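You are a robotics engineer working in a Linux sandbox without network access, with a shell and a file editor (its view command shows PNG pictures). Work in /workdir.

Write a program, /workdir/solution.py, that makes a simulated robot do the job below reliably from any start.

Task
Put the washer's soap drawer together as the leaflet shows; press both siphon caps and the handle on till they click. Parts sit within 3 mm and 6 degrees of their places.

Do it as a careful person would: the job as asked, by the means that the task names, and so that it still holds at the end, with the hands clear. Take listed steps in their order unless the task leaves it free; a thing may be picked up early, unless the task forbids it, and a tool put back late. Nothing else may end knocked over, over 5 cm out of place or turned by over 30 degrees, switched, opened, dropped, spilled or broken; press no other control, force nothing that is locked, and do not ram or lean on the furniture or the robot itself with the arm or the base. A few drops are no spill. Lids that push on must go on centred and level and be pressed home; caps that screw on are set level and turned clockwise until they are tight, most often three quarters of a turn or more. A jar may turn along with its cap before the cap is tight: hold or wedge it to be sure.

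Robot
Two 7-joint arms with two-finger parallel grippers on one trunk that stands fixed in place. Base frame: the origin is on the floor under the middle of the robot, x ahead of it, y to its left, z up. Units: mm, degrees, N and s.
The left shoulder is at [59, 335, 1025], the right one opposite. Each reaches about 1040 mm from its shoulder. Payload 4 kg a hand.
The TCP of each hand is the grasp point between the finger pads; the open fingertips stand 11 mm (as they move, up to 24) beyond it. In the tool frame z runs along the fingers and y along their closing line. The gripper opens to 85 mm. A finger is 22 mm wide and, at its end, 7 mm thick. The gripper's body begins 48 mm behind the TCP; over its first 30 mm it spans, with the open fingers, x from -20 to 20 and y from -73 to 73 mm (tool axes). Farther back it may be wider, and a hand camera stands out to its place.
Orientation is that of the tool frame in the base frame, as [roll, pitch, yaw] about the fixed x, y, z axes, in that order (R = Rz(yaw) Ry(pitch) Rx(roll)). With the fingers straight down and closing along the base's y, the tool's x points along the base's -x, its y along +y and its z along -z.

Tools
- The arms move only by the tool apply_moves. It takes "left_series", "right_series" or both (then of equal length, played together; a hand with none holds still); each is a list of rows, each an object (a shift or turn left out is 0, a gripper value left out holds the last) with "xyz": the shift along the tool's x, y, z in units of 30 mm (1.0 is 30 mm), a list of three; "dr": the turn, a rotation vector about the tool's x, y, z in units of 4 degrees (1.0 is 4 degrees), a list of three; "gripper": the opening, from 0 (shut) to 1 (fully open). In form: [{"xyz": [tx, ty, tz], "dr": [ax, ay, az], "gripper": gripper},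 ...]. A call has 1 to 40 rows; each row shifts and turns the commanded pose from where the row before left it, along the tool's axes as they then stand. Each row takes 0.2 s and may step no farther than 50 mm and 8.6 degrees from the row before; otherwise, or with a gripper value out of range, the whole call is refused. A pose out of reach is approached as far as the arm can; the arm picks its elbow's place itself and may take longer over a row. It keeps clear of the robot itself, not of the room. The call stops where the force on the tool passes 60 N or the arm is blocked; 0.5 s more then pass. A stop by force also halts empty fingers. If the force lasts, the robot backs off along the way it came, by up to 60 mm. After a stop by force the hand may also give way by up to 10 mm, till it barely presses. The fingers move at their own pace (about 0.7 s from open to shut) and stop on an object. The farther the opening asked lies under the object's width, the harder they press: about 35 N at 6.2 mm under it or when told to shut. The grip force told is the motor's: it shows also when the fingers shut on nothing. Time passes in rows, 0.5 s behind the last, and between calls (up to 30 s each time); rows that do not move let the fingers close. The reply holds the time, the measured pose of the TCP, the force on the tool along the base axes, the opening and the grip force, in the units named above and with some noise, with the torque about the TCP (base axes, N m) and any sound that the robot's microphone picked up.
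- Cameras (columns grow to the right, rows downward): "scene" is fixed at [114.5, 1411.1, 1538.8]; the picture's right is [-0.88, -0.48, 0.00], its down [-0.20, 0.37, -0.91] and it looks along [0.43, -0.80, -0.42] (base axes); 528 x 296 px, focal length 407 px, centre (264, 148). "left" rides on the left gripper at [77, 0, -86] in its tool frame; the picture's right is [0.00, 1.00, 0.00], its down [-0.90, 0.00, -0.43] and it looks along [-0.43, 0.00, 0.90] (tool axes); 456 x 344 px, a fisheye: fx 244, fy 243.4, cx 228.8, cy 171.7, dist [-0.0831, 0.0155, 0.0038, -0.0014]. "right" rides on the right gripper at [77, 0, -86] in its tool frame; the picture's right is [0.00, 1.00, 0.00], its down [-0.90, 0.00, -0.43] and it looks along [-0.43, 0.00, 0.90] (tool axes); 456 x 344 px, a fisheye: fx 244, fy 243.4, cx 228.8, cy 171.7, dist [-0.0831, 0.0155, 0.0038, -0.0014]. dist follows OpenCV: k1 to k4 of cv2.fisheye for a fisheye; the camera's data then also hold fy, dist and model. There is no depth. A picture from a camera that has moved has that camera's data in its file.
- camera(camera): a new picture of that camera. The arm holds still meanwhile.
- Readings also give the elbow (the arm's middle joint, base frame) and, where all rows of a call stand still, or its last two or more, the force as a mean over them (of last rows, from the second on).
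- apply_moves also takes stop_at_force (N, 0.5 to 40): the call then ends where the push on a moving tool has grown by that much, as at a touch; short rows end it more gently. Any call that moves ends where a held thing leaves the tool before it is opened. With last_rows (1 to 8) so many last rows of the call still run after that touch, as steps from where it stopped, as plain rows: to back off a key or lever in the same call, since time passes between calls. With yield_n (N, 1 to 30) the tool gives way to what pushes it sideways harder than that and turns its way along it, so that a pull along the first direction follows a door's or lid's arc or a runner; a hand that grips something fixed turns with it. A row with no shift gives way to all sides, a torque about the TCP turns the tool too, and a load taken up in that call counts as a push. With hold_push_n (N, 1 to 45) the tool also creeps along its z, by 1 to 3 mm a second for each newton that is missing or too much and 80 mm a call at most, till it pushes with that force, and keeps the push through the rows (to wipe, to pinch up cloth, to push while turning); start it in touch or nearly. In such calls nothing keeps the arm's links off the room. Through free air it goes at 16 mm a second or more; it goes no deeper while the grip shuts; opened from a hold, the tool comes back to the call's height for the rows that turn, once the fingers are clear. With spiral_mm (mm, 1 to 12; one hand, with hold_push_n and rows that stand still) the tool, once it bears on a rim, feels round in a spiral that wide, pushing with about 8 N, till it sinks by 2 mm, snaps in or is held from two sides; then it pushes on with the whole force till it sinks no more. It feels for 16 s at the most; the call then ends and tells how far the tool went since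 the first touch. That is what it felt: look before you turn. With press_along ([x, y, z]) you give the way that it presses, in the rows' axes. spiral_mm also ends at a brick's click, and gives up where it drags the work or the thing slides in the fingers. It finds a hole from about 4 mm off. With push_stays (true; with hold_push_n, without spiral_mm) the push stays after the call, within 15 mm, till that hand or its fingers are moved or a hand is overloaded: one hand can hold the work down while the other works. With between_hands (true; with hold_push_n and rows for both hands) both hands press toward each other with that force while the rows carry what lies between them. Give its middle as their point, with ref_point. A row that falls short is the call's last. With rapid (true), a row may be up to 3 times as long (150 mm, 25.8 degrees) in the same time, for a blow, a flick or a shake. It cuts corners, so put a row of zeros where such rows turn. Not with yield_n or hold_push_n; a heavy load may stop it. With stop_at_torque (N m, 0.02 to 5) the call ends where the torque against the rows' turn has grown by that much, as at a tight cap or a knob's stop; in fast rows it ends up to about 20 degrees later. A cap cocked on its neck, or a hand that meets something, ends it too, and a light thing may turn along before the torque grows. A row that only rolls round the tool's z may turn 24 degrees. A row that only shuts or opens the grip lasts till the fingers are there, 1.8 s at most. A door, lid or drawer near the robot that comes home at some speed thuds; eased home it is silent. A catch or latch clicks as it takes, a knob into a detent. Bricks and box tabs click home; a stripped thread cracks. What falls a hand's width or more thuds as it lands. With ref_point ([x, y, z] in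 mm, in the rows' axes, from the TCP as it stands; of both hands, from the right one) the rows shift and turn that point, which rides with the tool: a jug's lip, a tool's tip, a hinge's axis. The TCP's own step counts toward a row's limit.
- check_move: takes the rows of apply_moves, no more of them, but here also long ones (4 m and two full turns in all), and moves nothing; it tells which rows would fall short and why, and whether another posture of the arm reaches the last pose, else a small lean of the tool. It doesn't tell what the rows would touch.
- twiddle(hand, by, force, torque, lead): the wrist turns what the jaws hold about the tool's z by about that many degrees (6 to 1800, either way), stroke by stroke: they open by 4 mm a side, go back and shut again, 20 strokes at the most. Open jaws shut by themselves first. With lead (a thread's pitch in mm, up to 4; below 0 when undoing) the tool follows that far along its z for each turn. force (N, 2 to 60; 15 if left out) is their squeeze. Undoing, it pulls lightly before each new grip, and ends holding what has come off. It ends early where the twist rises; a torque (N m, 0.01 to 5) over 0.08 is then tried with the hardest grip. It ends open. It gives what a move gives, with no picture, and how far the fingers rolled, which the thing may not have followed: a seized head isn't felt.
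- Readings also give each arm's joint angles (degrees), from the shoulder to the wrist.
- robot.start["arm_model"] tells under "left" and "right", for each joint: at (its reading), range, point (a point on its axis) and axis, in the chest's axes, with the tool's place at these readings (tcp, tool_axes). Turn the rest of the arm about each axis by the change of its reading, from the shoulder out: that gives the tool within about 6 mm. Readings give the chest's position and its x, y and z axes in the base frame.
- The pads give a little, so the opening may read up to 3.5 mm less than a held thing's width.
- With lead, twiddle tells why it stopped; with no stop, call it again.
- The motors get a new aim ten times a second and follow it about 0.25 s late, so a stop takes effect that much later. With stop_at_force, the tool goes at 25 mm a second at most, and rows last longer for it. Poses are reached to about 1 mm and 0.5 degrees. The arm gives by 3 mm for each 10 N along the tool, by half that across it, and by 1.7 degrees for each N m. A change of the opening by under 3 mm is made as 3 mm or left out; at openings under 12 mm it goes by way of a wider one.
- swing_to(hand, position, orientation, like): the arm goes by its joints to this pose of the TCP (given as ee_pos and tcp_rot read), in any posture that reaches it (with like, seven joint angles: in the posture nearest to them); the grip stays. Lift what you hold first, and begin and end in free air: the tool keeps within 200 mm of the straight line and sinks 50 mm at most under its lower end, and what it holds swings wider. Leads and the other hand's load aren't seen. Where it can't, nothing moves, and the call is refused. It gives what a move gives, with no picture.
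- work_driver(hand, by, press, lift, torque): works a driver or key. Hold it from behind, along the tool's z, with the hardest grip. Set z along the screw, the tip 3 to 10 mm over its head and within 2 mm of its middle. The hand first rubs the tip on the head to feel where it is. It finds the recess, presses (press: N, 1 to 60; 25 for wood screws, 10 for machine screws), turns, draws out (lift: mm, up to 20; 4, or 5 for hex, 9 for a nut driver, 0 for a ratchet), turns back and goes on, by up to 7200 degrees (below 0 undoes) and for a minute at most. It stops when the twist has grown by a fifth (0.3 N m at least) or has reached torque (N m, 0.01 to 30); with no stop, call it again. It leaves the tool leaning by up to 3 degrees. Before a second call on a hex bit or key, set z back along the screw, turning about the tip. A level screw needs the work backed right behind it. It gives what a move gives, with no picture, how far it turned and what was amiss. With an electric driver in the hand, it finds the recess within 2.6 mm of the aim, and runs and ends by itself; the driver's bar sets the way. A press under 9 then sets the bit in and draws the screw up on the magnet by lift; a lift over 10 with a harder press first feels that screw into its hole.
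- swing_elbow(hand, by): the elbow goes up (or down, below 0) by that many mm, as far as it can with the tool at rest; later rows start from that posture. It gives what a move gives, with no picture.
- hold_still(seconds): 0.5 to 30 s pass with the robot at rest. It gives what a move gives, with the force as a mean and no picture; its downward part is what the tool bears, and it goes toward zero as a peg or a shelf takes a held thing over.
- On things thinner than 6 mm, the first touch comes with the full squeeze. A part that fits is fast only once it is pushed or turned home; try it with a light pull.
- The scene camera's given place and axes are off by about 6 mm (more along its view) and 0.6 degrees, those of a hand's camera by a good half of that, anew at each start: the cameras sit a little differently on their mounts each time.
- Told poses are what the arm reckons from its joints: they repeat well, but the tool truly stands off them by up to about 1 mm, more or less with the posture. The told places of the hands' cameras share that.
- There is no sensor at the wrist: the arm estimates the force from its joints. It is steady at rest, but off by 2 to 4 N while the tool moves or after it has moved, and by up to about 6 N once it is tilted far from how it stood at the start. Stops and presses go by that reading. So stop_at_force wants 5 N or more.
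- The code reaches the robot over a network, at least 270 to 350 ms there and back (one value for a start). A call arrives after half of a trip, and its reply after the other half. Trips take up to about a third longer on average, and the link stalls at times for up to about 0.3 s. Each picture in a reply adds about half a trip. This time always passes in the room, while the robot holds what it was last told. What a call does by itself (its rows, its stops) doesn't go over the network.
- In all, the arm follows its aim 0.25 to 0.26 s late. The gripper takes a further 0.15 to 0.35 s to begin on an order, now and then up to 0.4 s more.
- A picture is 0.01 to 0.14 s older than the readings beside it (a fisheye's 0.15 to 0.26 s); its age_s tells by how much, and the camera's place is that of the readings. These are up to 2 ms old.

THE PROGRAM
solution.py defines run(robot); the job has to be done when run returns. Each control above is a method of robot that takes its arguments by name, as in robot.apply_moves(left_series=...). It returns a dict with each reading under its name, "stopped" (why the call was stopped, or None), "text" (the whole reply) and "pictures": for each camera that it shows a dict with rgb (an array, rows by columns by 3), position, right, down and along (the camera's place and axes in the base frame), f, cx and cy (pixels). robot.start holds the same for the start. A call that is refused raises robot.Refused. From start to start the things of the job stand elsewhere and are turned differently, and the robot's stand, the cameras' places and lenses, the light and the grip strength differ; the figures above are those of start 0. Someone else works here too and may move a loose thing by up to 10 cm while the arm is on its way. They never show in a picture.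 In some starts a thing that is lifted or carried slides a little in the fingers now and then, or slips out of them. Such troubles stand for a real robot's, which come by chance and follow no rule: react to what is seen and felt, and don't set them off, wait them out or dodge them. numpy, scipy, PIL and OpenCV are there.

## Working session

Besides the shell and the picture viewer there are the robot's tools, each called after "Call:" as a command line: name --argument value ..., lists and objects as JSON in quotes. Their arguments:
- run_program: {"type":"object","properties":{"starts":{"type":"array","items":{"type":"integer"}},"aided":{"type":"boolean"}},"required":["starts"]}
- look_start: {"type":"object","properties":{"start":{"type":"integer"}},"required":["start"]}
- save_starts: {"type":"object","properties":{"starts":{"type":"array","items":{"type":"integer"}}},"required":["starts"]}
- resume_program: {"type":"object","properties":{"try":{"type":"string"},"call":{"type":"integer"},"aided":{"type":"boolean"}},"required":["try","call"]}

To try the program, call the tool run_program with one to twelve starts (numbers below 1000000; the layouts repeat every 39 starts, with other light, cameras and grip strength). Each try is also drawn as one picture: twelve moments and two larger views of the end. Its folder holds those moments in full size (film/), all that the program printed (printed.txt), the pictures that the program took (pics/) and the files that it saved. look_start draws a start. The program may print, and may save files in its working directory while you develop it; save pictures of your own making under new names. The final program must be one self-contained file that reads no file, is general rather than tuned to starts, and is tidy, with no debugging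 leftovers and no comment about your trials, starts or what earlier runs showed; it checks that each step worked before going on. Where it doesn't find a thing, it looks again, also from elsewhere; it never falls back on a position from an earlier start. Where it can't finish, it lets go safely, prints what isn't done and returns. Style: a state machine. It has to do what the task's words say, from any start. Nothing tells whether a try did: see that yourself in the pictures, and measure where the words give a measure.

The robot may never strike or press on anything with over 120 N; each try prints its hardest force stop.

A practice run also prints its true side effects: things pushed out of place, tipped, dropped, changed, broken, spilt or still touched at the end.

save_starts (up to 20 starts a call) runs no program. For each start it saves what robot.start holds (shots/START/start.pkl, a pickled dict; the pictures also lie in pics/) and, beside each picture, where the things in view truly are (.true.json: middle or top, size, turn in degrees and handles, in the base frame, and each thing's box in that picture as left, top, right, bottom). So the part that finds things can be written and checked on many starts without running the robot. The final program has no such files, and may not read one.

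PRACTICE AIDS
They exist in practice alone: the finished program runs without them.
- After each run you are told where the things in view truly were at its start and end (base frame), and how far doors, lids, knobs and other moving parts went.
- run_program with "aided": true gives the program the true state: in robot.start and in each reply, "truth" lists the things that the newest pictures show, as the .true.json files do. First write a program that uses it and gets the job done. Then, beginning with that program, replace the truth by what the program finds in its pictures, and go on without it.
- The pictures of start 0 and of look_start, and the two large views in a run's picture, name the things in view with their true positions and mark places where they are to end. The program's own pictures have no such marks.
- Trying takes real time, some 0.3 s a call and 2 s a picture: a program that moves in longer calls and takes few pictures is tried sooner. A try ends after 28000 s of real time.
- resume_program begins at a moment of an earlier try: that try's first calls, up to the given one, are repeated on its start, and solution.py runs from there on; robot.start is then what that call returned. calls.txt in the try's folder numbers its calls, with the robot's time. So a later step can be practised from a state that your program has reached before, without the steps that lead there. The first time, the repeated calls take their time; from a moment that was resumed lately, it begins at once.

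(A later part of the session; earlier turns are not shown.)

```bash
cd /workdir; sed -n 331,540p src/60_bench.py
```

```text
        return support(views, self.shell, self.things(self.shell))[0]

    @property
    def shell_shift(self):
        """How the shell stands off its place in the fixture, which is open toward the front."""
        return offset(self.board.pose @ SHELL_STANDS, self.shell.pose)

    def slide_shell(self, views, axis, farthest, doubt):
        """Slides the shell along one of its axes to where its edges and its parts' are borne out best,
        if that is better by the share 'doubt' than where it stands."""
        way, slides = self.shell.pose[:3, axis], np.arange(-farthest, farthest, 0.5)
        shares = sum(support_along(views, bodies, self.things(), way, slides)
                     for bodies in ([self.shell], [part for part in self.parts if part.fitted]))
        best = np.argmax((shares + 0.1) * (1 + doubt * (np.abs(slides) <= 1)))
        self.put_shell(pose(slides[best] * way) @ self.shell.pose, self.shell.pose)

    def follow_shell(self, views):
        """Measures the shell again; it may have slid in its fixture, or together with the board."""
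        before = self.shell.pose
        for view in views:
            view.drift = np.zeros(6)
        self.slide_shell(views, 0, 10, 0.25)
        self.slide_shell(views, 1, 22, 0.08)
        found = [(self.fit_shell(views, self.shell.pose), self.shell.pose)]
        if found[0][0] < 0.7:
            found.append((self.fit_shell(views, self.shell.pose, play((3, 3, 0.3), (0.05, 0.05, 1))) - 0.06, self.shell.pose))
        self.fit_shell(views, best_of(found)[1])
        if apart(before, self.shell.pose)[0] > 3:
            x, y, _, _, _, yaw = self.shell_shift
            boards = [self.board.pose @ SHELL_STANDS @ nudge((x, along, 0, 0, 0, yaw)) @ inverse(SHELL_STANDS)
                      for along in (min(y, 0), y)]
            self.board.pose = self.racks.pose = max(
                boards, key=lambda board: support(views, Body(RACKS, board), self.things(self.racks, self.board))[0])

    def borne_out(self, part, views):
        """How well the edges in the pictures bear out a part's pose (1 at best)."""
        share, count = support(views, part, self.things(part))
        return share * min(count / 40, 1)

    def gauge(self, part, views, slack):
        """Measures a part and what it goes on in the same pictures; tells how well they bear the part out."""
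        free = {part: slack} if part.base is self.shell else {part: slack, part.base: play(0.7, 0.5)}
        self.fit_shell(views, self.shell.pose, free=free)
        return self.borne_out(part, views)

    def shows_in_place(self, part, views):
        """Whether the pictures show a part in its place; it can be no deeper than that, whatever is measured."""
        self.follow_shell(views)
        part.pose = part.place
        share = self.gauge(part, views, play(2, 3))
        part.pose = pose(np.clip(-offset(part.place, part.pose)[2], 0, 4) * part.place[:3, 2]) @ part.pose
        return share > 0.5 and part.in_place()

    def gauge_load(self, arm, views):
        """Measures how a part sits in the fingers, in which it may have slid and swung."""
        part, others, found = arm.load, self.things(arm.load), []
        slack = play((3, 0.7, 3), (1.5, 5, 1.5), arm.tool[:3, :3])
        for x, z, swing in sorted(itertools.product((0, -5, 5), (0, 5, -5, 10), (0, -8, 8, -16, 16)), key=np.linalg.norm):
            part.pose = arm.tool @ nudge((x, 0, z, 0, swing, 0)) @ inverse(arm.hold)
            fit_edges(views, {part: slack}, [], others, reaches=(5, 4, 3, 2, 1.5, 1.5))
            slid = apart(part.pose, arm.tool @ inverse(arm.hold))[1]
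            found.append((self.borne_out(part, views) - 0.006 * slid, part.pose))
            if found[-1][0] > 0.72:
                break
        part.pose = best_of(found)[1]
        if self.gauge(part, views, slack) < 0.5:
            raise Trouble(f"the {part.name} is not plain to see in the fingers")
        arm.hold = inverse(part.pose) @ arm.tool


class Search:
    """Looks for one part in some pictures."""

    def __init__(self, bench, part, views):
        self.bench, self.part, self.ground = bench, part, bench.ground(part)
        self.evidence = [view.evidence(part.colour, bench.table, bench.things(part)) for view in views]

    def watching(self, point):
        """The evidence of the pictures that were taken near a point and face it."""
        return [seen for seen in self.evidence if np.linalg.norm(seen.view.eye - point) < 450
                and seen.view.sees(point[None], [])[0]]

    def patches(self):
        """The middles of the biggest patches of the part's colour on which the pictures agree."""
        grid = np.moveaxis(np.mgrid[TABLE.low[0]:TABLE.high[0]:4, TABLE.low[1]:TABLE.high[1]:4, :1], 0, -1)[:, :, 0]
        spots, size, plans = [carry(self.bench.board.pose, grid + height * Z) for height in (2, 14, 35, 60)], self.part.shape.size, []
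        for level, points in enumerate(spots):
            votes = np.array([vote(seen, points) for seen in self.evidence])
            pro, contra = np.maximum(votes, 0).sum(0), np.maximum(-votes, 0).sum(0)
            plans.append(cv2.GaussianBlur(np.maximum(pro - 0.7 * contra, 0.15 * pro), (0, 0), size / 20) * (1 - level / 10))
        plans, spots = np.array(plans), np.array(spots)
        for _ in range(4):
            spot = spots[np.unravel_index(plans.argmax(), plans.shape)]
            if plans.max() > 0.03:
                yield spot
            plans[np.linalg.norm((spots - spot)[..., :2], axis=-1) < size / 2] = 0

    def merit(self, evidence, poses):
        """How well poses cover the part's colour, and rest low on what is under them."""
        shape = self.part.shape
        right, wrong = coverage(evidence, shape, poses)
        height = (poses @ np.r_[shape.middle, 1])[:, 2] - self.bench.board.pose[2, 3]
        return right - wrong - 0.002 * height - 0.02 * np.minimum(np.abs(self.ground.misfit(shape, poses)), 15)

    def resting(self, spot, merit):
        """The best poses near a spot in which the part lies flat."""
        shape, settle = self.part.shape, partial(self.ground.settle, self.part.shape)
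        steps = [(*heading(azimuth) * shape.size / 6 * far, 0, 0, yaw) for yaw in range(0, 360, 15)
                 for far, azimuth in [(0, 0)] + [(1, azimuth) for azimuth in range(0, 360, 60)]]
        for rest in self.part.rests:
            poses = settle(pose(spot) @ nudge(steps) @ rest @ pose(-shape.middle))
            first = poses[merit(poses).argmax()]
            for best in (first, turn(Z, 180, carry(first, shape.middle)) @ first):
                for spreads in ((shape.size / 9, shape.size / 9, 0, 0, 0, 14), (2, 2, 0, 5, 5, 3)):
                    best = climb(merit, best, spreads, shape.middle, settle=settle)
                yield best

    def leaning(self, spot, merit):
        """The best poses near a spot in which the part lies anyhow."""
        shape, random = self.part.shape, np.random.default_rng(2)
        steps = np.hstack([random.normal(size=(2000, 3)) * shape.size / 12,
                           Rotation.random(2000, random_state=2).as_rotvec(degrees=True)])
        poses = self.ground.settle(shape, pose(spot) @ nudge(steps) @ pose(-shape.middle))
        spreads = np.repeat([shape.size / 12, 14], 3)
        poses = np.array([climb(merit, start, spreads, shape.middle, 5) for start in poses[np.argsort(-merit(poses))[:8]]])
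        best = poses[merit(poses).argmax()]
        for axis, degrees in [(X, 0), (X, 180), (Y, 90), (Y, 180), (Y, 270), (Z, 180)]:
            yield climb(merit, best @ turn(axis, degrees, shape.middle), spreads / 2, shape.middle, 9)

    def guesses(self, way):
        """The six likeliest rough poses of the part, of which a patch gives three at the most."""
        found = []
        for spot in [spot for spot in self.patches() if len(self.watching(spot)) > 1]:
            merit = partial(self.merit, self.watching(spot))
            found += heapq.nlargest(3, ((merit(place[None])[0], place) for place in way(spot, merit)), key=lambda guess: guess[0])
        return [place for value, place in heapq.nlargest(6, found, key=lambda guess: guess[0]) if value > 0.03]

    def refine(self, start):
        """Fits the part from a rough pose, and tells how well the pictures bear that out (1 at best).
        A tilt of a few degrees is only believed if the part does not fit without it."""
        part = self.part
        part.pose = start
        evidence = self.watching(part.middle)
        if not evidence or self.bench.inland(part.middle) < 0:
            return 0.0
        views, others = [seen.view for seen in evidence], self.bench.things(part)
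        fit_edges(views, {part: play(3, 5)}, [], others, reaches=(5, 4, 3, 2))
        found = [self.at_rest(evidence, part.levelled())]
        if 0.2 < found[0][0] < 0.7:
            part.pose = start
            fit_edges(views, {part: play(3, 5)}, [], others, reaches=(7, 6, 5, 4, 3, 2))
            found.append(self.at_rest(evidence, part.pose))
        merit, part.pose = best_of(found)
        return merit

    def at_rest(self, evidence, start):
        """The merit and the pose of the part when it is set on what is under it and fitted closely."""
        part, views = self.part, [seen.view for seen in evidence]
        misfit = self.ground.misfit(part.shape, start[None])[0]
        part.pose = shift(z=misfit * (abs(misfit) < 6)) @ start
        fit_edges(views, {part: play((2, 2, 0.25), (1, 1, 3))}, [], self.bench.things(part), reaches=(3, 2, 1.5, 1.5))
        right, wrong = (share[0] for share in coverage(evidence, part.shape, part.pose[None]))
        agreement = np.clip((right - wrong + 0.01) / (right + wrong + 0.04) / 0.5, 0, 1)
        return self.bench.borne_out(part, views) * agreement * (1 if abs(misfit) < 6 else 0.75), part.pose

    def explained(self, start):
        """How many more edge points than by chance the part accounts for, and its pose, when it is fitted from a start."""
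        self.refine(start)
        share, count = support([seen.view for seen in self.watching(self.part.middle)], self.part, self.bench.things(self.part))
        return count * (share - 0.3), self.part.pose

    def bears_out(self):
        """Whether nothing in the pictures speaks against the part's being where it is thought to be."""
        part, views = self.part, [seen.view for seen in self.evidence]
        twin = Body(part.shape, part.pose)
        others = self.bench.things(part)
        fit_edges(views, {twin: play(1.5, 1.5)}, [], others, reaches=(4, 3, 2))
        share, count = support(views, twin, others)
        right, wrong = coverage(self.evidence, part.shape, twin.pose[None])
        return (share > 0.4 or count < 25) and wrong[0] < right[0] + 0.05

    def confirm(self):
        """Whether the part lies about as it was thought to; it is then measured."""
        before = self.part.pose
        if self.refine(before) > 0.62 and apart(before, self.part.pose)[0] < 12:
            return True
        self.part.pose = before
        return False

    def spot(self):
        """Looks for the part; its pose is None if it is not in the pictures.  Where it was and where
        it came are tried first, and less proof will do there."""
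        part, found = self.part, [(0.0, None)]
        for start in (part.pose, None if part.rack is None else self.bench.board.pose @ part.rack):
            if start is not None and best_of(found)[0] < 0.7:
                found.append((self.refine(start), part.pose))
        expected = best_of(found)
        for way in (self.resting, self.leaning):
            if best_of(found)[0] < 0.7:
                found += [(self.refine(start), part.pose) for start in self.guesses(way)]
        merit, place = best_of(found)
        part.pose = place if merit > 0.48 else expected[1] if expected[0] > 0.33 else None
        if part.pose is not None and part.pose is not expected[1] and part.lookalikes:
            part.pose = best_of([self.explained(place @ flip) for flip in (np.eye(4), *part.lookalikes)])[1]
        return part.pose is not None
```

```bash
cd /workdir; cat src/70_plans.py
```

```text
# ------------------------------------------------------------------ choosing a grip

Plan = namedtuple("Plan", "arm grip gap place final onward", defaults=[None])
FINGER_GAP, APPROACH, STAND_OFF = 5.0, 40.0, 55.0
PUSHING_GAP, PUSHING_LEANS = 4.0, [(X, 0)] + list(itertools.product((X, Y), (-15, 15, -30, 30)))
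ANY_WAY_UP = nudge(np.hstack([np.zeros((4000, 3)), Rotation.random(4000, random_state=3).as_rotvec(degrees=True)]))


def open_hand(grip, gap):
    return hand_shape(round(min(grip.width + 2 * gap, FULL_OPENING)))


def finger_room(bench, part, place, grip, gap):
    """The room that the hand has round a part that stands at a place; 0 if it touches the ground."""
    hull, tool = open_hand(grip, gap).hull, place @ grip.hold
    points = carry(tool, hull)
    if abs(tool[2, 1]) > 0.85 or clearance(points, [bench.board, bench.table], 1.0) < 0.8:
        return 0.0
    points = np.vstack([points] + [carry(above(tool, height), hull[::2]) for height in (APPROACH / 2, APPROACH)])
    return clearance(points, bench.obstacles(part, bench.board, bench.table), 8.0)


def ease(arm, tools, stations=(np.eye(4), shift(z=60)), steepest=62):
    """What it costs to work at these tool poses; it is infinite where the arm cannot."""
    slack = np.min([arm.slack(station @ tools) for station in stations], axis=0)
    tilt = np.degrees(np.arccos(np.clip(-tools[..., 2, 2], -1, 1)))
    cost = 0.6 * np.maximum(22 - slack, 0) + (tilt / 15) ** 2 + 0.02 * arm.trespass(tools)
    return np.where((slack > 0) & (tilt < steepest), cost, np.inf)


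class Planner:
    """Finds the shortest way for a part from where it lies to its place."""

    def __init__(self, bench, part, spare_room=0.0):
        self.bench, self.part = bench, part
        self.least_room = max(1.2 + spare_room - 0.3 * bench.unrest, 0.3)

    def loose_grips(self):
        """The loose grips that get enough of a bite on the part.  The less that is, the more they cost,
        and most of all for a round part near an edge of the table, over which it could roll."""
        part, peril = self.part, np.clip((80 - self.bench.inland(self.part.middle)) / 40, 0, 1)
        enough, rate = (6, 4 + 25 * peril) if part.shape.round else (4, 3)
        bites = [(grip, part.bite(grip)) for grip in part.loose_grips()]
        return [grip._replace(cost=grip.cost + rate * max(enough - bite, 0)) for grip, bite in bites if bite > 1.6]

    def room_here(self, grip):
        """The room that the hand has for a grip on the part, and the gap to leave on either side."""
        if grip.width and clearance(carry(grip.hold, open_hand(grip, FINGER_GAP / 2).hull), [Body(self.part.shape, np.eye(4))], 1) < 0.5:
            return 0.0, 0.0
        room = finger_room(self.bench, self.part, self.part.pose, grip, FINGER_GAP)
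        if room > FINGER_GAP / 2:
            return room, FINGER_GAP
        return min(finger_room(self.bench, self.part, self.part.pose, grip, FINGER_GAP / 2), FINGER_GAP / 2), FINGER_GAP / 2

    def costs_here(self, arm, grips):
        whims = self.bench.random.uniform(0, 5 * self.bench.unrest, len(grips))
        return ease(arm, self.part.pose @ np.array([grip.hold for grip in grips])) + [grip.cost for grip in grips] + whims

    def pairings(self, grips, places, extras, final):
        """Plans that take the part to one of the places in one grip, the cheapest first."""
        room_here = lru_cache(None)(lambda g: self.room_here(grips[g]))
        room_there = lru_cache(None)(
            lambda p, g: finger_room(self.bench, self.part, places[p], grips[g], 0 if final else FINGER_GAP))

        def cramped(arm, p, g):
            if room_here(g)[0] > self.least_room and room_there(p, g) > (0.5 if final else 1.2):
                return 4 * (16 - room_here(g)[0] - room_there(p, g))
            return None

        choices, stations = [], self.part.stations() if final else (np.eye(4), shift(z=60))
        for arm in self.bench.arms:
            costs = self.costs_here(arm, grips)
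            for g in np.flatnonzero(np.isfinite(costs)):
                totals = costs[g] + extras + ease(arm, places @ grips[g].hold, stations)
                choices += [(totals[p], arm, p, g) for p in np.flatnonzero(np.isfinite(totals))]
        for arm, p, g in cheapest_first(choices, cramped, 1000):
            yield Plan(arm, grips[g], room_here(g)[1], places[p], final)

    def direct(self):
        places = self.part.place @ np.array(self.part.twins)
        return next(self.pairings(self.part.grips(), places, np.zeros(len(places)), True), None)

    def free_spots(self):
        """The best patches in each half of the board to put the part on, and what they cost: they
        are empty, near at hand and, for a part that can roll, well away from the table's edges."""
        bench, part = self.bench, self.part
        points = bench.patch(0, 0, 8, BOARD.high[0] - 40, BOARD.high[1] - 40, 25)
        bodies = bench.things(part, bench.board, bench.table) + [Body(PANEL, bench.shell.pose @ shift(0, 155))]
        room = np.min([body.shape.distance(carry(inverse(body.pose), points)) for body in bodies], axis=0)
        costs = np.where(room > 22, 0.4 * np.maximum(60 - room, 0) - 0.02 * room, np.inf)
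        if part.shape.round:
            costs += 0.6 * np.maximum(95 - bench.inland(points), 0) + 0.02 * np.linalg.norm(points - part.middle, axis=1)
        for side in (-1, 1) * 4:
            half = np.where(side * (points[:, 1] - bench.board.pose[1, 3]) > 0, costs, np.inf)
            best = half.argmin()
            if np.isfinite(half[best]):
                yield points[best], half[best]
            costs[np.linalg.norm(points - points[best], axis=1) < 45] = np.inf

    def shifts(self):
        """Plans that put the part down on a free patch of the board."""
        bench, part, choices = self.bench, self.part, []
        others = bench.things(part, bench.board, bench.table)
        for (spot, price), yaw, (rest, cost) in itertools.product(self.free_spots(), range(0, 360, 30), part.set_downs()):
            place = pose(spot) @ turn(Z, yaw) @ rest @ pose(-part.shape.middle)
            place[2, 3] += bench.board.pose[2, 3] - carry(place, part.shape.hull)[:, 2].min()
            if clearance(carry(place, part.shape.hull), others) > 10:
                choices.append((place, cost + price))
        return self.pairings(self.loose_grips(), *map(np.array, zip(*choices)), False) if choices else iter(())

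    def by_stops(self, stops):
        """The first move of a way with so many stops on the board.  The later moves need room
        to spare, since the part will not lie exactly where it is put."""
        part, start, tried = self.part, self.part.pose, set()
        if not stops:
            return self.direct() or (self.hand_over() if part.passes else None)
        ahead = Planner(self.bench, part, 1.2)
        for plan in self.shifts():
            if plan.place.tobytes() not in tried and max(apart(start, plan.place)) > 10:
                tried.add(plan.place.tobytes())
                part.pose = plan.place
                onward = part.topples() or any(ahead.by_stops(fewer) for fewer in range(stops))
                part.pose = start
                if onward:
                    return plan
                if len(tried) > 4 * stops ** 3:
                    break
        return None

    def meeting(self, giver, first, taker, second):
        """Where in the air both hands can hold the part with these grips, or None."""
        bench, part, giving = self.bench, self.part, Body(open_hand(first, FINGER_GAP), first.hold)
        taking = open_hand(second, FINGER_GAP).hull
        if any(clearance(carry(second.hold @ shift(z=-back), taking), [giving], 31) < room
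               for back, room in ((0, 5), (20, 5), (STAND_OFF, 20))):
            return None
        choices = []
        for (spot, price), height in itertools.product(itertools.islice(self.free_spots(), 4), (90, 140)):
            places = pose(spot + height * Z) @ ANY_WAY_UP @ pose(-part.shape.middle)
            tools = [places @ first.hold, places @ second.hold]
            spread = giver.side * (giver.joints(tools[0])[0] - taker.joints(tools[1])[0])[:, 1]
            costs = (ease(giver, tools[0], steepest=95) + ease(taker, tools[1], steepest=95)
                     + 0.25 * price + 0.1 * (height - spread) + np.where(spread > 220, 0, np.inf))
            choices += [(costs[k], places[k]) for k in np.argsort(costs)[:12] if np.isfinite(costs[k])]
        points = np.vstack([part.shape.hull, carry(first.hold, giving.shape.hull), carry(second.hold, taking)])[::3]
        clear = (place for _, place in sorted(choices, key=lambda choice: choice[0])
                 if clearance(carry(place, points), bench.obstacles(part), 30) > 25)
        return next(clear, None)

    def hand_over(self):
        """A plan that picks the part up anyhow and passes it to the other hand."""
        bench, part, grips = self.bench, self.part, self.loose_grips()
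        endings = sorted(((ease(arm, part.place @ twin @ grip.hold, part.stations()) + grip.cost,
                           Plan(arm, grip, FINGER_GAP, part.place @ twin, True))
                          for arm, twin, grip in itertools.product(bench.arms, part.twins, part.grips())),
                         key=lambda ending: ending[0])
        endings = [plan for cost, plan in endings[:60]
                   if np.isfinite(cost) and finger_room(bench, part, plan.place, plan.grip, 0) > 1.2]
        choices = [(cost, arm, grip) for arm in bench.arms
                   for cost, grip in zip(self.costs_here(arm, grips), grips) if np.isfinite(cost)]

        def cramped(arm, grip):
            room = self.room_here(grip)[0]
            return 3 * (8 - room) if room > self.least_room else None

        for giver, grip in cheapest_first(choices, cramped, 24):
            for ending in [plan for plan in endings if plan.arm is not giver][:16]:
                place = self.meeting(giver, grip, ending.arm, ending.grip)
                if place is not None:
                    return Plan(giver, grip, self.room_here(grip)[1], place, False, ending)
        return None

    def best(self):
        return self.by_stops(0) or self.by_stops(1) or self.by_stops(2)

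    def openness(self, places):
        """How far the part's middle would be from other things and from the edges of the board.
        A round part may roll off sideways instead, and must stay well inside the table's edges either way."""
        bench, part, middles = self.bench, self.part, (places @ np.r_[self.part.shape.middle, 1])[:, :3]
        rooms = [body.shape.distance(carry(inverse(body.pose), middles)) + (body is bench.racks) * 45
                 for body in bench.things(part, bench.board, bench.table)]
        inside = (BOARD.high[:2] - np.abs(carry(inverse(bench.board.pose), middles)[:, :2])).min(1)
        rooms.append(1.5 * inside + (10 if part.shape.round else 35))
        if part.shape.round:
            across = unit(np.cross(Z, part.pose[:3, 2]))
            rolled = part.middle + np.outer((middles - part.middle) @ across, 1.3 * across)
            rooms += [bench.inland(middles) - 45, bench.inland(rolled) - 20]
        return np.minimum(np.min(rooms, axis=0), 95)

    def pushers(self, way, length, ground):
        """Poses of the shut fingers just behind the part, from which they can push it along the ground."""
        part, hull, across = self.part, hand_shape(0).hull, np.cross(Z, way)
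        points = carry(part.pose, part.shape.hull)
        points = points[np.abs((points - part.middle) @ across) < 9]
        rear = part.middle + way * ((points - part.middle) @ way).min()
        level = ground.level(rear + np.arange(-20, length, 3)[:, None] * way + np.array([-12, 0, 12])[:, None, None] * across) + 1.2
        points = points[points[:, 2] > level + 1.5]
        for (axis, lean), yaw in itertools.product(PUSHING_LEANS if len(points) else (), range(0, 360, 90)):
            tool = frame_of(part.middle, -Z, across) @ turn(axis, lean) @ turn(Z, yaw)
            tool[2, 3] += level - carry(tool, hull)[:, 2].min()
            fingers = carry(tool, hull)
            fingers = fingers[fingers[:, 2] < points[:, 2].max() + 2]
            tool[:3, 3] += way * ((points @ way).min() - (fingers @ way).max() - PUSHING_GAP) + across * (
                (part.middle - fingers.mean(0)) @ across)
            yield Grip(inverse(part.pose) @ tool, 0, 0.3 * abs(lean))

    def push_to(self, place, ground):
        """A plan that pushes the part straight to a place, or None."""
        bench, part, way = self.bench, self.part, (place - self.part.pose)[:3, 3]
        grips = list(self.pushers(unit(way), np.linalg.norm(way), ground))
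        choices = [(cost, arm, grip) for arm in (bench.arms if grips else ())
                   for cost, grip in zip(self.costs_here(arm, grips), grips) if np.isfinite(cost)]

        def cramped(arm, grip):
            start = part.pose @ grip.hold
            way_in = np.vstack([carry(above(start, height), hand_shape(0).hull) for height in (0, 12, 25, APPROACH)])
            room = min(finger_room(bench, part, part.pose, grip, 0), clearance(way_in, [part]))
            for step in blend(part.pose, place, 15):
                room = min(room, finger_room(bench, part, step, grip, 0)) if room > self.least_room else room
            return 5 * (PUSHING_GAP - room) if room > self.least_room and arm.slack([place @ grip.hold])[0] > 0 else None

        return next((Plan(arm, grip, 0, place, False) for arm, grip in cheapest_first(choices, cramped, 30)), None)

    def shove(self):
        """A plan that pushes the part with the shut fingers to where it is easier to take, or None."""
        bench, part, grips, ends = self.bench, self.part, self.loose_grips(), []
        ground, lengths = bench.ground(part), np.arange(5, 120, 5)
        for way in map(heading, range(0, 360, 15)):
            places = np.array([pose(way * length) @ part.pose for length in lengths])
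            free = np.flatnonzero(np.cumprod(ground.lifts(part.shape, places)[0] < 1.5) * (lengths >= 20))
            costs = 0.15 * lengths - self.openness(places)
            ends += [(costs[k], places[k]) for k in np.union1d(free[::3], free[-1:])]

        def awkward(place):
            tools = place @ np.array([grip.hold for grip in grips])
            costs = np.min([ease(arm, tools) for arm in bench.arms], axis=0) + [grip.cost for grip in grips]
            handiest = (grips[g] for g in np.argsort(costs)[:40] if np.isfinite(costs[g]))
            roomy = (grip for grip in handiest if finger_room(bench, part, place, grip, FINGER_GAP / 2) > 1.5)
            return 50 - 10 * len(list(itertools.islice(roomy, 5)))

        return next(filter(None, (self.push_to(place, ground) for place, in cheapest_first(ends, awkward, 200))), None)

    def prod(self):
        """A plan to push the part home with the shut fingers."""
        return next(self.pairings(self.part.prods(), self.part.pose[None], np.zeros(1), False), None)
```

```bash
cd /workdir; cat src/80_job.py
```

```text
# ------------------------------------------------------------------ the job

CLOSE_LOOK, ROUND_ABOUT = 175.0, (180, 70, -70)
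MOST_SETBACKS, MOST_MOVES = 10, 14


class Job:
    """The state machine: each state is a method that returns the next one."""

    def __init__(self, robot):
        self.bench = Bench(robot)
        self.part = self.plan = self.arm = None
        self.views, self.surveyed = [], False
        self.moves = self.misses = self.fumbles = 0

    def run(self):
        state = self.find_board
        while state:
            try:
                state = state()
            except (Trouble, self.bench.robot.Refused) as trouble:
                print(f"{state.__name__}: {trouble}")
                self.bench.unrest += 1
                state = self.recover if self.bench.unrest < MOST_SETBACKS + 6 else None
        missing = [part.name for part in self.bench.parts if not part.fitted]
        print("Not done: " + ", ".join(missing) if missing else "The drawer is put together.")

    @property
    def due(self):
        """The part that comes next in the leaflet."""
        return next((part for part in self.bench.parts if not part.fitted), None)

    @property
    def worn_out(self):
        return self.bench.unrest >= MOST_SETBACKS or self.moves > MOST_MOVES

    # ---- finding the kit

    def find_board(self):
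        bench = self.bench
        for arm in bench.arms if bench.unrest else ():
            arm.move([shift(0, 30 * arm.side, 20) @ arm.aim @ turn(Z, 15)])
        self.views += [bench.look(arm) for arm in bench.arms]
        board = find_board(self.views)
        if board is None:
            raise Trouble("the board is not in sight")
        bench.lay_out(board)
        bench.shell.pose, bench.leaflet.pose = board @ SHELL_STANDS, board @ shift(y=-40) @ LEAFLET_STANDS
        return self.survey

    def survey(self):
        bench, views = self.bench, self.bench.tour()
        bench.find_kit(self.views + views)
        bench.find_leaflet(views)
        self.views, self.surveyed = views, True
        for part in bench.parts:
            part.pose = None if part.rack is None else bench.board.pose @ part.rack
        return self.take_stock

    def search(self):
        self.views = self.bench.tour()
        self.bench.follow_shell(self.views)
        return self.take_stock

    def take_stock(self):
        """Finds the loose parts; the big ones, and those whose place is known, go first."""
        loose = [part for part in self.bench.parts if not part.fitted]
        for part in sorted(loose, key=lambda part: (isinstance(part, Handle) or part.pose is None, -len(part.shape.hull))):
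            Search(self.bench, part, self.views).spot()
        if self.due.pose is None:
            raise Trouble(f"the {self.due.name} is nowhere to be seen")
        return self.choose_part

    # ---- taking a part

    def choose_part(self):
        """The part that is due, or one that lies in its way."""
        if self.worn_out or self.due is None:
            return self.finish
        if self.due.pose is None:
            return self.search
        self.part = self.bench.blocker(self.due) or self.due
        self.moves += 1
        return self.find

    def find(self):
        bench, part = self.bench, self.part
        self.views = [bench.look_at(part.marks(), wishes, CLOSE_LOOK, subject=part) for wishes in part.sides()]
        for other in bench.loose(part) if bench.unrest else ():
            if np.linalg.norm(other.middle - part.middle) < 90:
                Search(bench, other, self.views).confirm()
        return self.size_up if Search(bench, part, self.views).confirm() else self.look_round

    def look_round(self):
        """Looks from three more sides round the spot where the part should have been."""
        bench, part, spot = self.bench, self.part, self.part.middle
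        points = spot + np.array(list(itertools.product((-35, 0, 35), (-35, 0, 35), (0,))))
        self.views += [bench.look_at(points, [heading(azimuth, 60)], 205, subject=part) for azimuth in ROUND_ABOUT]
        found = Search(bench, part, self.views).spot()
        return self.size_up if found and np.linalg.norm(part.middle - spot) < 50 else self.choose_part

    def size_up(self):
        """Decides what the part needs; one that has clicked on is not pulled at."""
        bench, part = self.bench, self.part
        if part is not self.due and part is not bench.blocker(self.due):
            return self.choose_part
        if isinstance(part, Cap) and not part.orient(self.views, bench.things(part)):
            ends = [part.pose[:3, 2] * side + 0.8 * Z for side in (-1, 1)]
            self.views += [bench.look_at(part.marks(), [end], CLOSE_LOOK, subject=part) for end in ends if end[2] > 0]
            if not part.orient(self.views, bench.things(part)) and part.down[2] < -0.8:
                raise Trouble("it is not plain which end of the cap is open")
        if part.miss()[0] < 30:
            bench.follow_shell(self.views)
            if part.clicked and not part.engaged():
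                return self.search
        if part.engaged() and not (part.clicked and part.in_place()):
            return self.press_home
        return self.done if part.in_place() else self.choose_grip

    def choose_grip(self):
        planner = Planner(self.bench, self.part)
        self.plan = planner.best() if self.part is self.due else next(planner.shifts(), None)
        if self.plan is None or self.misses > 1:
            self.plan, self.misses = planner.shove() or self.plan, 0
        if self.plan is None:
            raise Trouble(f"there is no way to take the {self.part.name}")
        self.fumbles = 0
        return self.reach if self.plan.grip.width else self.shove

    def shove(self):
        """Pushes a part that the fingers cannot get round out into the open."""
        part, arm = self.part, self.plan.arm
        self.come_behind(self.plan)
        way = unit(self.plan.place[:3, 3] - part.pose[:3, 3])
        arm.follow([pose(PUSHING_GAP * way) @ self.plan.place @ self.plan.grip.hold], step=4, stop_at_force=12)
        part.pose = pose(-PUSHING_GAP * way) @ arm.tool @ inverse(self.plan.grip.hold)
        arm.follow([pose(-PUSHING_GAP * way) @ arm.tool], step=4)
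        self.bench.let_go(arm, 0, above(arm.aim, APPROACH))
        return self.choose_part

    def come_behind(self, plan):
        """Brings the shut fingers down behind the part."""
        arm, ready = plan.arm, self.part.pose @ plan.grip.hold
        arm.set_fingers(0)
        self.bench.travel(arm, above(ready, APPROACH))
        arm.trim(above(ready, APPROACH - 15))
        arm.way_back = above(ready, APPROACH)
        if arm.follow([ready], step=5, stop_at_force=10) and apart(arm.tool, ready)[0] > 3:
            raise Trouble(f"the fingers met something on the way to the {self.part.name}")

    def reach(self):
        """Brings the open fingers over the part and makes sure that it is still there."""
        bench, part, arm, grip = self.bench, self.part, self.plan.arm, self.plan.grip
        arm.open_round(grip.width, self.plan.gap)
        bench.travel(arm, above(part.pose @ grip.hold, APPROACH))
        view, before = bench.look(arm), part.pose
        if not Search(bench, part, [view]).bears_out():
            raise Trouble(f"the {part.name} is not where it was")
        Search(bench, part, self.views + [view]).refine(before)
        return self.take

    def take(self):
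        bench, part, arm, grip = self.bench, self.part, self.plan.arm, self.plan.grip
        grasp = part.pose @ grip.hold
        arm.trim(above(grasp, APPROACH - 15))
        self.misses += 1
        self.close_on(grasp, above(grasp, APPROACH))
        self.misses = 0
        others = bench.obstacles(part)
        height = next((height for height in (25, 45, 70) if bench.room(arm, above(grasp, height), others) > 4), 90)
        if arm.follow([above(grasp, height)], step=5, stop_at_force=min(11 + 2 * bench.unrest, 20)):
            arm.follow([grasp], step=3, stop_at_force=10)
            bench.let_go(arm, 2, above(grasp, APPROACH))
            raise Trouble(f"the {part.name} does not come free")
        return self.carry_on

    def close_on(self, grasp, way_back):
        part, plan, arm = self.part, self.plan, self.plan.arm
        arm.way_back = way_back
        if arm.follow([grasp], step=5, stop_at_force=10):
            raise Trouble(f"the fingers met something on the way to the {part.name}")
        arm.grasp(part, plan.grip)
        twin = inverse(part.place) @ plan.place if plan.final else np.eye(4)
        arm.load, arm.hold, arm.way_back, self.arm = part, twin @ plan.grip.hold, None, arm

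    def carry_on(self):
        return self.aim if self.plan.final else self.pass_on if self.plan.onward else self.set_down

    def set_down(self):
        bench, arm = self.bench, self.arm
        down = self.plan.place @ arm.hold
        bench.travel(arm, shift(z=25) @ down)
        arm.trim(shift(z=12) @ down)
        arm.follow([shift(z=-0.5) @ down], step=2, stop_at_force=7)
        bench.let_go(arm, FINGER_GAP, above(arm.aim, APPROACH))
        return self.choose_part

    def pass_on(self):
        """Holds the part out to the other hand, which takes it as it is needed."""
        bench, part, giver, onward = self.bench, self.part, self.arm, self.plan.onward
        taker, hold, plan = onward.arm, onward.grip.hold, self.plan
        bench.travel(giver, plan.place @ giver.hold)
        taker.open_round(onward.grip.width, onward.gap)
        bench.travel(taker, part.pose @ hold @ shift(z=-STAND_OFF))
        bench.gauge_load(giver, [bench.look(arm) for arm in bench.arms])
        way_back = part.pose @ hold @ shift(z=-STAND_OFF)
        taker.trim(part.pose @ hold @ shift(z=-30))
        self.plan = onward
        try:
            self.close_on(part.pose @ hold, way_back)
        except Trouble:
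            self.plan = plan
            raise
        bench.let_go(giver, FINGER_GAP, giver.aim @ shift(z=-STAND_OFF))
        return self.aim

    # ---- putting it in

    def aim(self):
        """Holds the part just before its place and measures how it sits in the fingers."""
        bench, part, arm = self.bench, self.part, self.arm
        bench.travel(arm, part.place @ shift(z=6) @ part.entry_path()[0] @ arm.hold)
        marks = np.vstack([part.marks(25), carry(part.place @ part.entry_path()[-1] @ inverse(part.pose), part.marks(8))])
        views = [bench.look_at(marks, wishes, CLOSE_LOOK, subject=part) for wishes in part.sides_for_aiming()]
        views.append(bench.look(arm))
        bench.follow_shell(views)
        bench.gauge_load(arm, views)
        return self.fit

    def height(self):
        """How far the held part still has to go."""
        return offset(self.part.place, self.part.pose)[2]

    def fit(self):
        part, arm, steps = self.part, self.arm, self.part.entry_path()
        path, clicks = [part.place @ step @ part.guided(arm.hold) for step in steps + [shift(z=-0.5)]], arm.clicks
        arm.trim(path[0])
        stopped = arm.follow(path[1:-1], step=1.5, turn_step=1.5, stop_at_force=12)
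        if not stopped and self.height() < steps[-1][2, 3] + 2.5:
            arm.follow(path[-1:], step=3, stop_at_force=14)
        if isinstance(part, Cap) and self.height() > steps[-1][2, 3] + 1:
            arm.push(-Z, 12, self.height() - steps[-1][2, 3] + 2)
        if part.clicks and self.height() > steps[-1][2, 3] + 1:
            arm.feel_round(-part.place[:3, 2])
        part.clicked = part.clicks and arm.clicks > clicks
        if not part.clicked and self.height() > (steps[-1][2, 3] + 1 if part.clicks else 2.8):
            return self.back_out
        return self.press if part.clicks and not part.clicked else self.release

    def press(self):
        """A part that has not clicked is only let go if it will stay where it is."""
        part, spare = self.part, 3.5 + max(self.bench.shell_shift[1], 0)
        part.clicked = self.arm.push(-part.place[:3, 2], part.hardest_push, self.height() + spare)
        return self.release if part.clicked or part.down[2] < -0.9 else self.back_out

    def back_out(self):
        part, arm = self.part, self.arm
        arm.follow([pose(part.place[:3, 2] * (part.entry_path()[0][2, 3] - self.height())) @ arm.tool], step=4)
        raise Trouble(f"the {part.name} does not go in")

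    def release(self):
        """Lets go; a part that went in past its place has pushed the shell along."""
        bench, part, arm, clicks = self.bench, self.part, self.arm, self.arm.clicks
        bench.put_shell(pose(min(self.height() + 1, 0) * part.place[:3, 2] * (1, 1, 0)) @ bench.shell.pose, bench.shell.pose, part)
        room = finger_room(bench, part, part.place, self.plan.grip._replace(hold=arm.hold), 0)
        bench.let_go(arm, np.clip(room - 1, part.least_gap, FINGER_GAP), pose(5 * part.place[:3, 2]) @ above(arm.aim, APPROACH))
        part.clicked = part.clicked and arm.clicks >= clicks
        return self.check

    def press_home(self):
        """Pushes a part that has not clicked with the shut fingers."""
        bench, part = self.bench, self.part
        plan = Planner(bench, part).prod()
        if plan is None:
            raise Trouble(f"there is no way to push the {part.name}")
        self.come_behind(plan)
        ready = plan.arm.aim
        plan.arm.push(-part.place[:3, 2], part.hardest_push, 20)
        part.clicked = True
        plan.arm.follow([ready], step=5)
        bench.let_go(plan.arm, 0, plan.arm.way_back)
        return self.check

    def check(self):
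        self.views = [self.bench.look(arm) for arm in self.bench.arms]
        return self.done if self.bench.shows_in_place(self.part, self.views) else self.recheck

    def recheck(self):
        """Looks at the part's place from three more sides before the part counts as astray."""
        bench, part = self.bench, self.part
        part.pose = part.place
        self.views += [bench.look_at(part.marks(), [heading(azimuth, 50)], CLOSE_LOOK, subject=part) for azimuth in ROUND_ABOUT]
        if not bench.shows_in_place(part, self.views):
            raise Trouble(f"the {part.name} is not seen in its place")
        return self.done

    def done(self):
        """A part that is in its place is done with, unless it has yet to click."""
        if self.part.clicks and not self.part.clicked:
            return self.press_home
        self.part.fitted = True
        self.bench.unrest = self.moves = 0
        return self.choose_part

    # ---- setbacks and the end

    def recover(self):
        """Frees the hands; a part that is still held is tried again a few times before it is laid aside."""
        bench, self.arm = self.bench, None
        if not self.surveyed:
            return None if self.worn_out else self.find_board if bench.board.pose is None else self.survey
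        for arm in bench.arms:
            if arm.load and arm.holding():
                self.arm = arm
            else:
                if arm.load:
                    arm.load.pose = bench.ground(arm.load).settle(arm.load.shape, [arm.load.pose])[0]
                bench.let_go(arm, 2, arm.way_back)
        if self.arm is None:
            return self.choose_part
        self.fumbles += 1
        if bench.unrest > MOST_SETBACKS + 2:
            return self.lower
        return self.lay_aside if self.worn_out or self.fumbles > 4 else self.carry_on

    def lay_aside(self):
        part, arm = self.part, self.arm
        places = [pose(spot - part.middle) @ part.pose for spot, _ in Planner(self.bench, part).free_spots()] + [part.pose]
        places = self.bench.ground(part).settle(part.shape, places)
        costs = ease(arm, places[:-1] @ arm.hold, steepest=100)
        self.plan = self.plan._replace(place=places[np.argmin(np.r_[costs, 1e6])], final=False, onward=None)
        return self.set_down

    def lower(self):
        """The last resort for a part that can be carried nowhere: straight down till it rests."""
        bench, part, arm = self.bench, self.part, self.arm
        rest = bench.ground(part).settle(part.shape, [part.pose])[0]
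        arm.follow([shift(z=-0.5) @ rest @ arm.hold], step=5, stop_at_force=7)
        bench.let_go(arm, FINGER_GAP, above(arm.aim, APPROACH))
        return self.finish

    def finish(self):
        for arm in self.bench.arms:
            self.bench.park(arm)


def run(robot):
    Job(robot).run()
```

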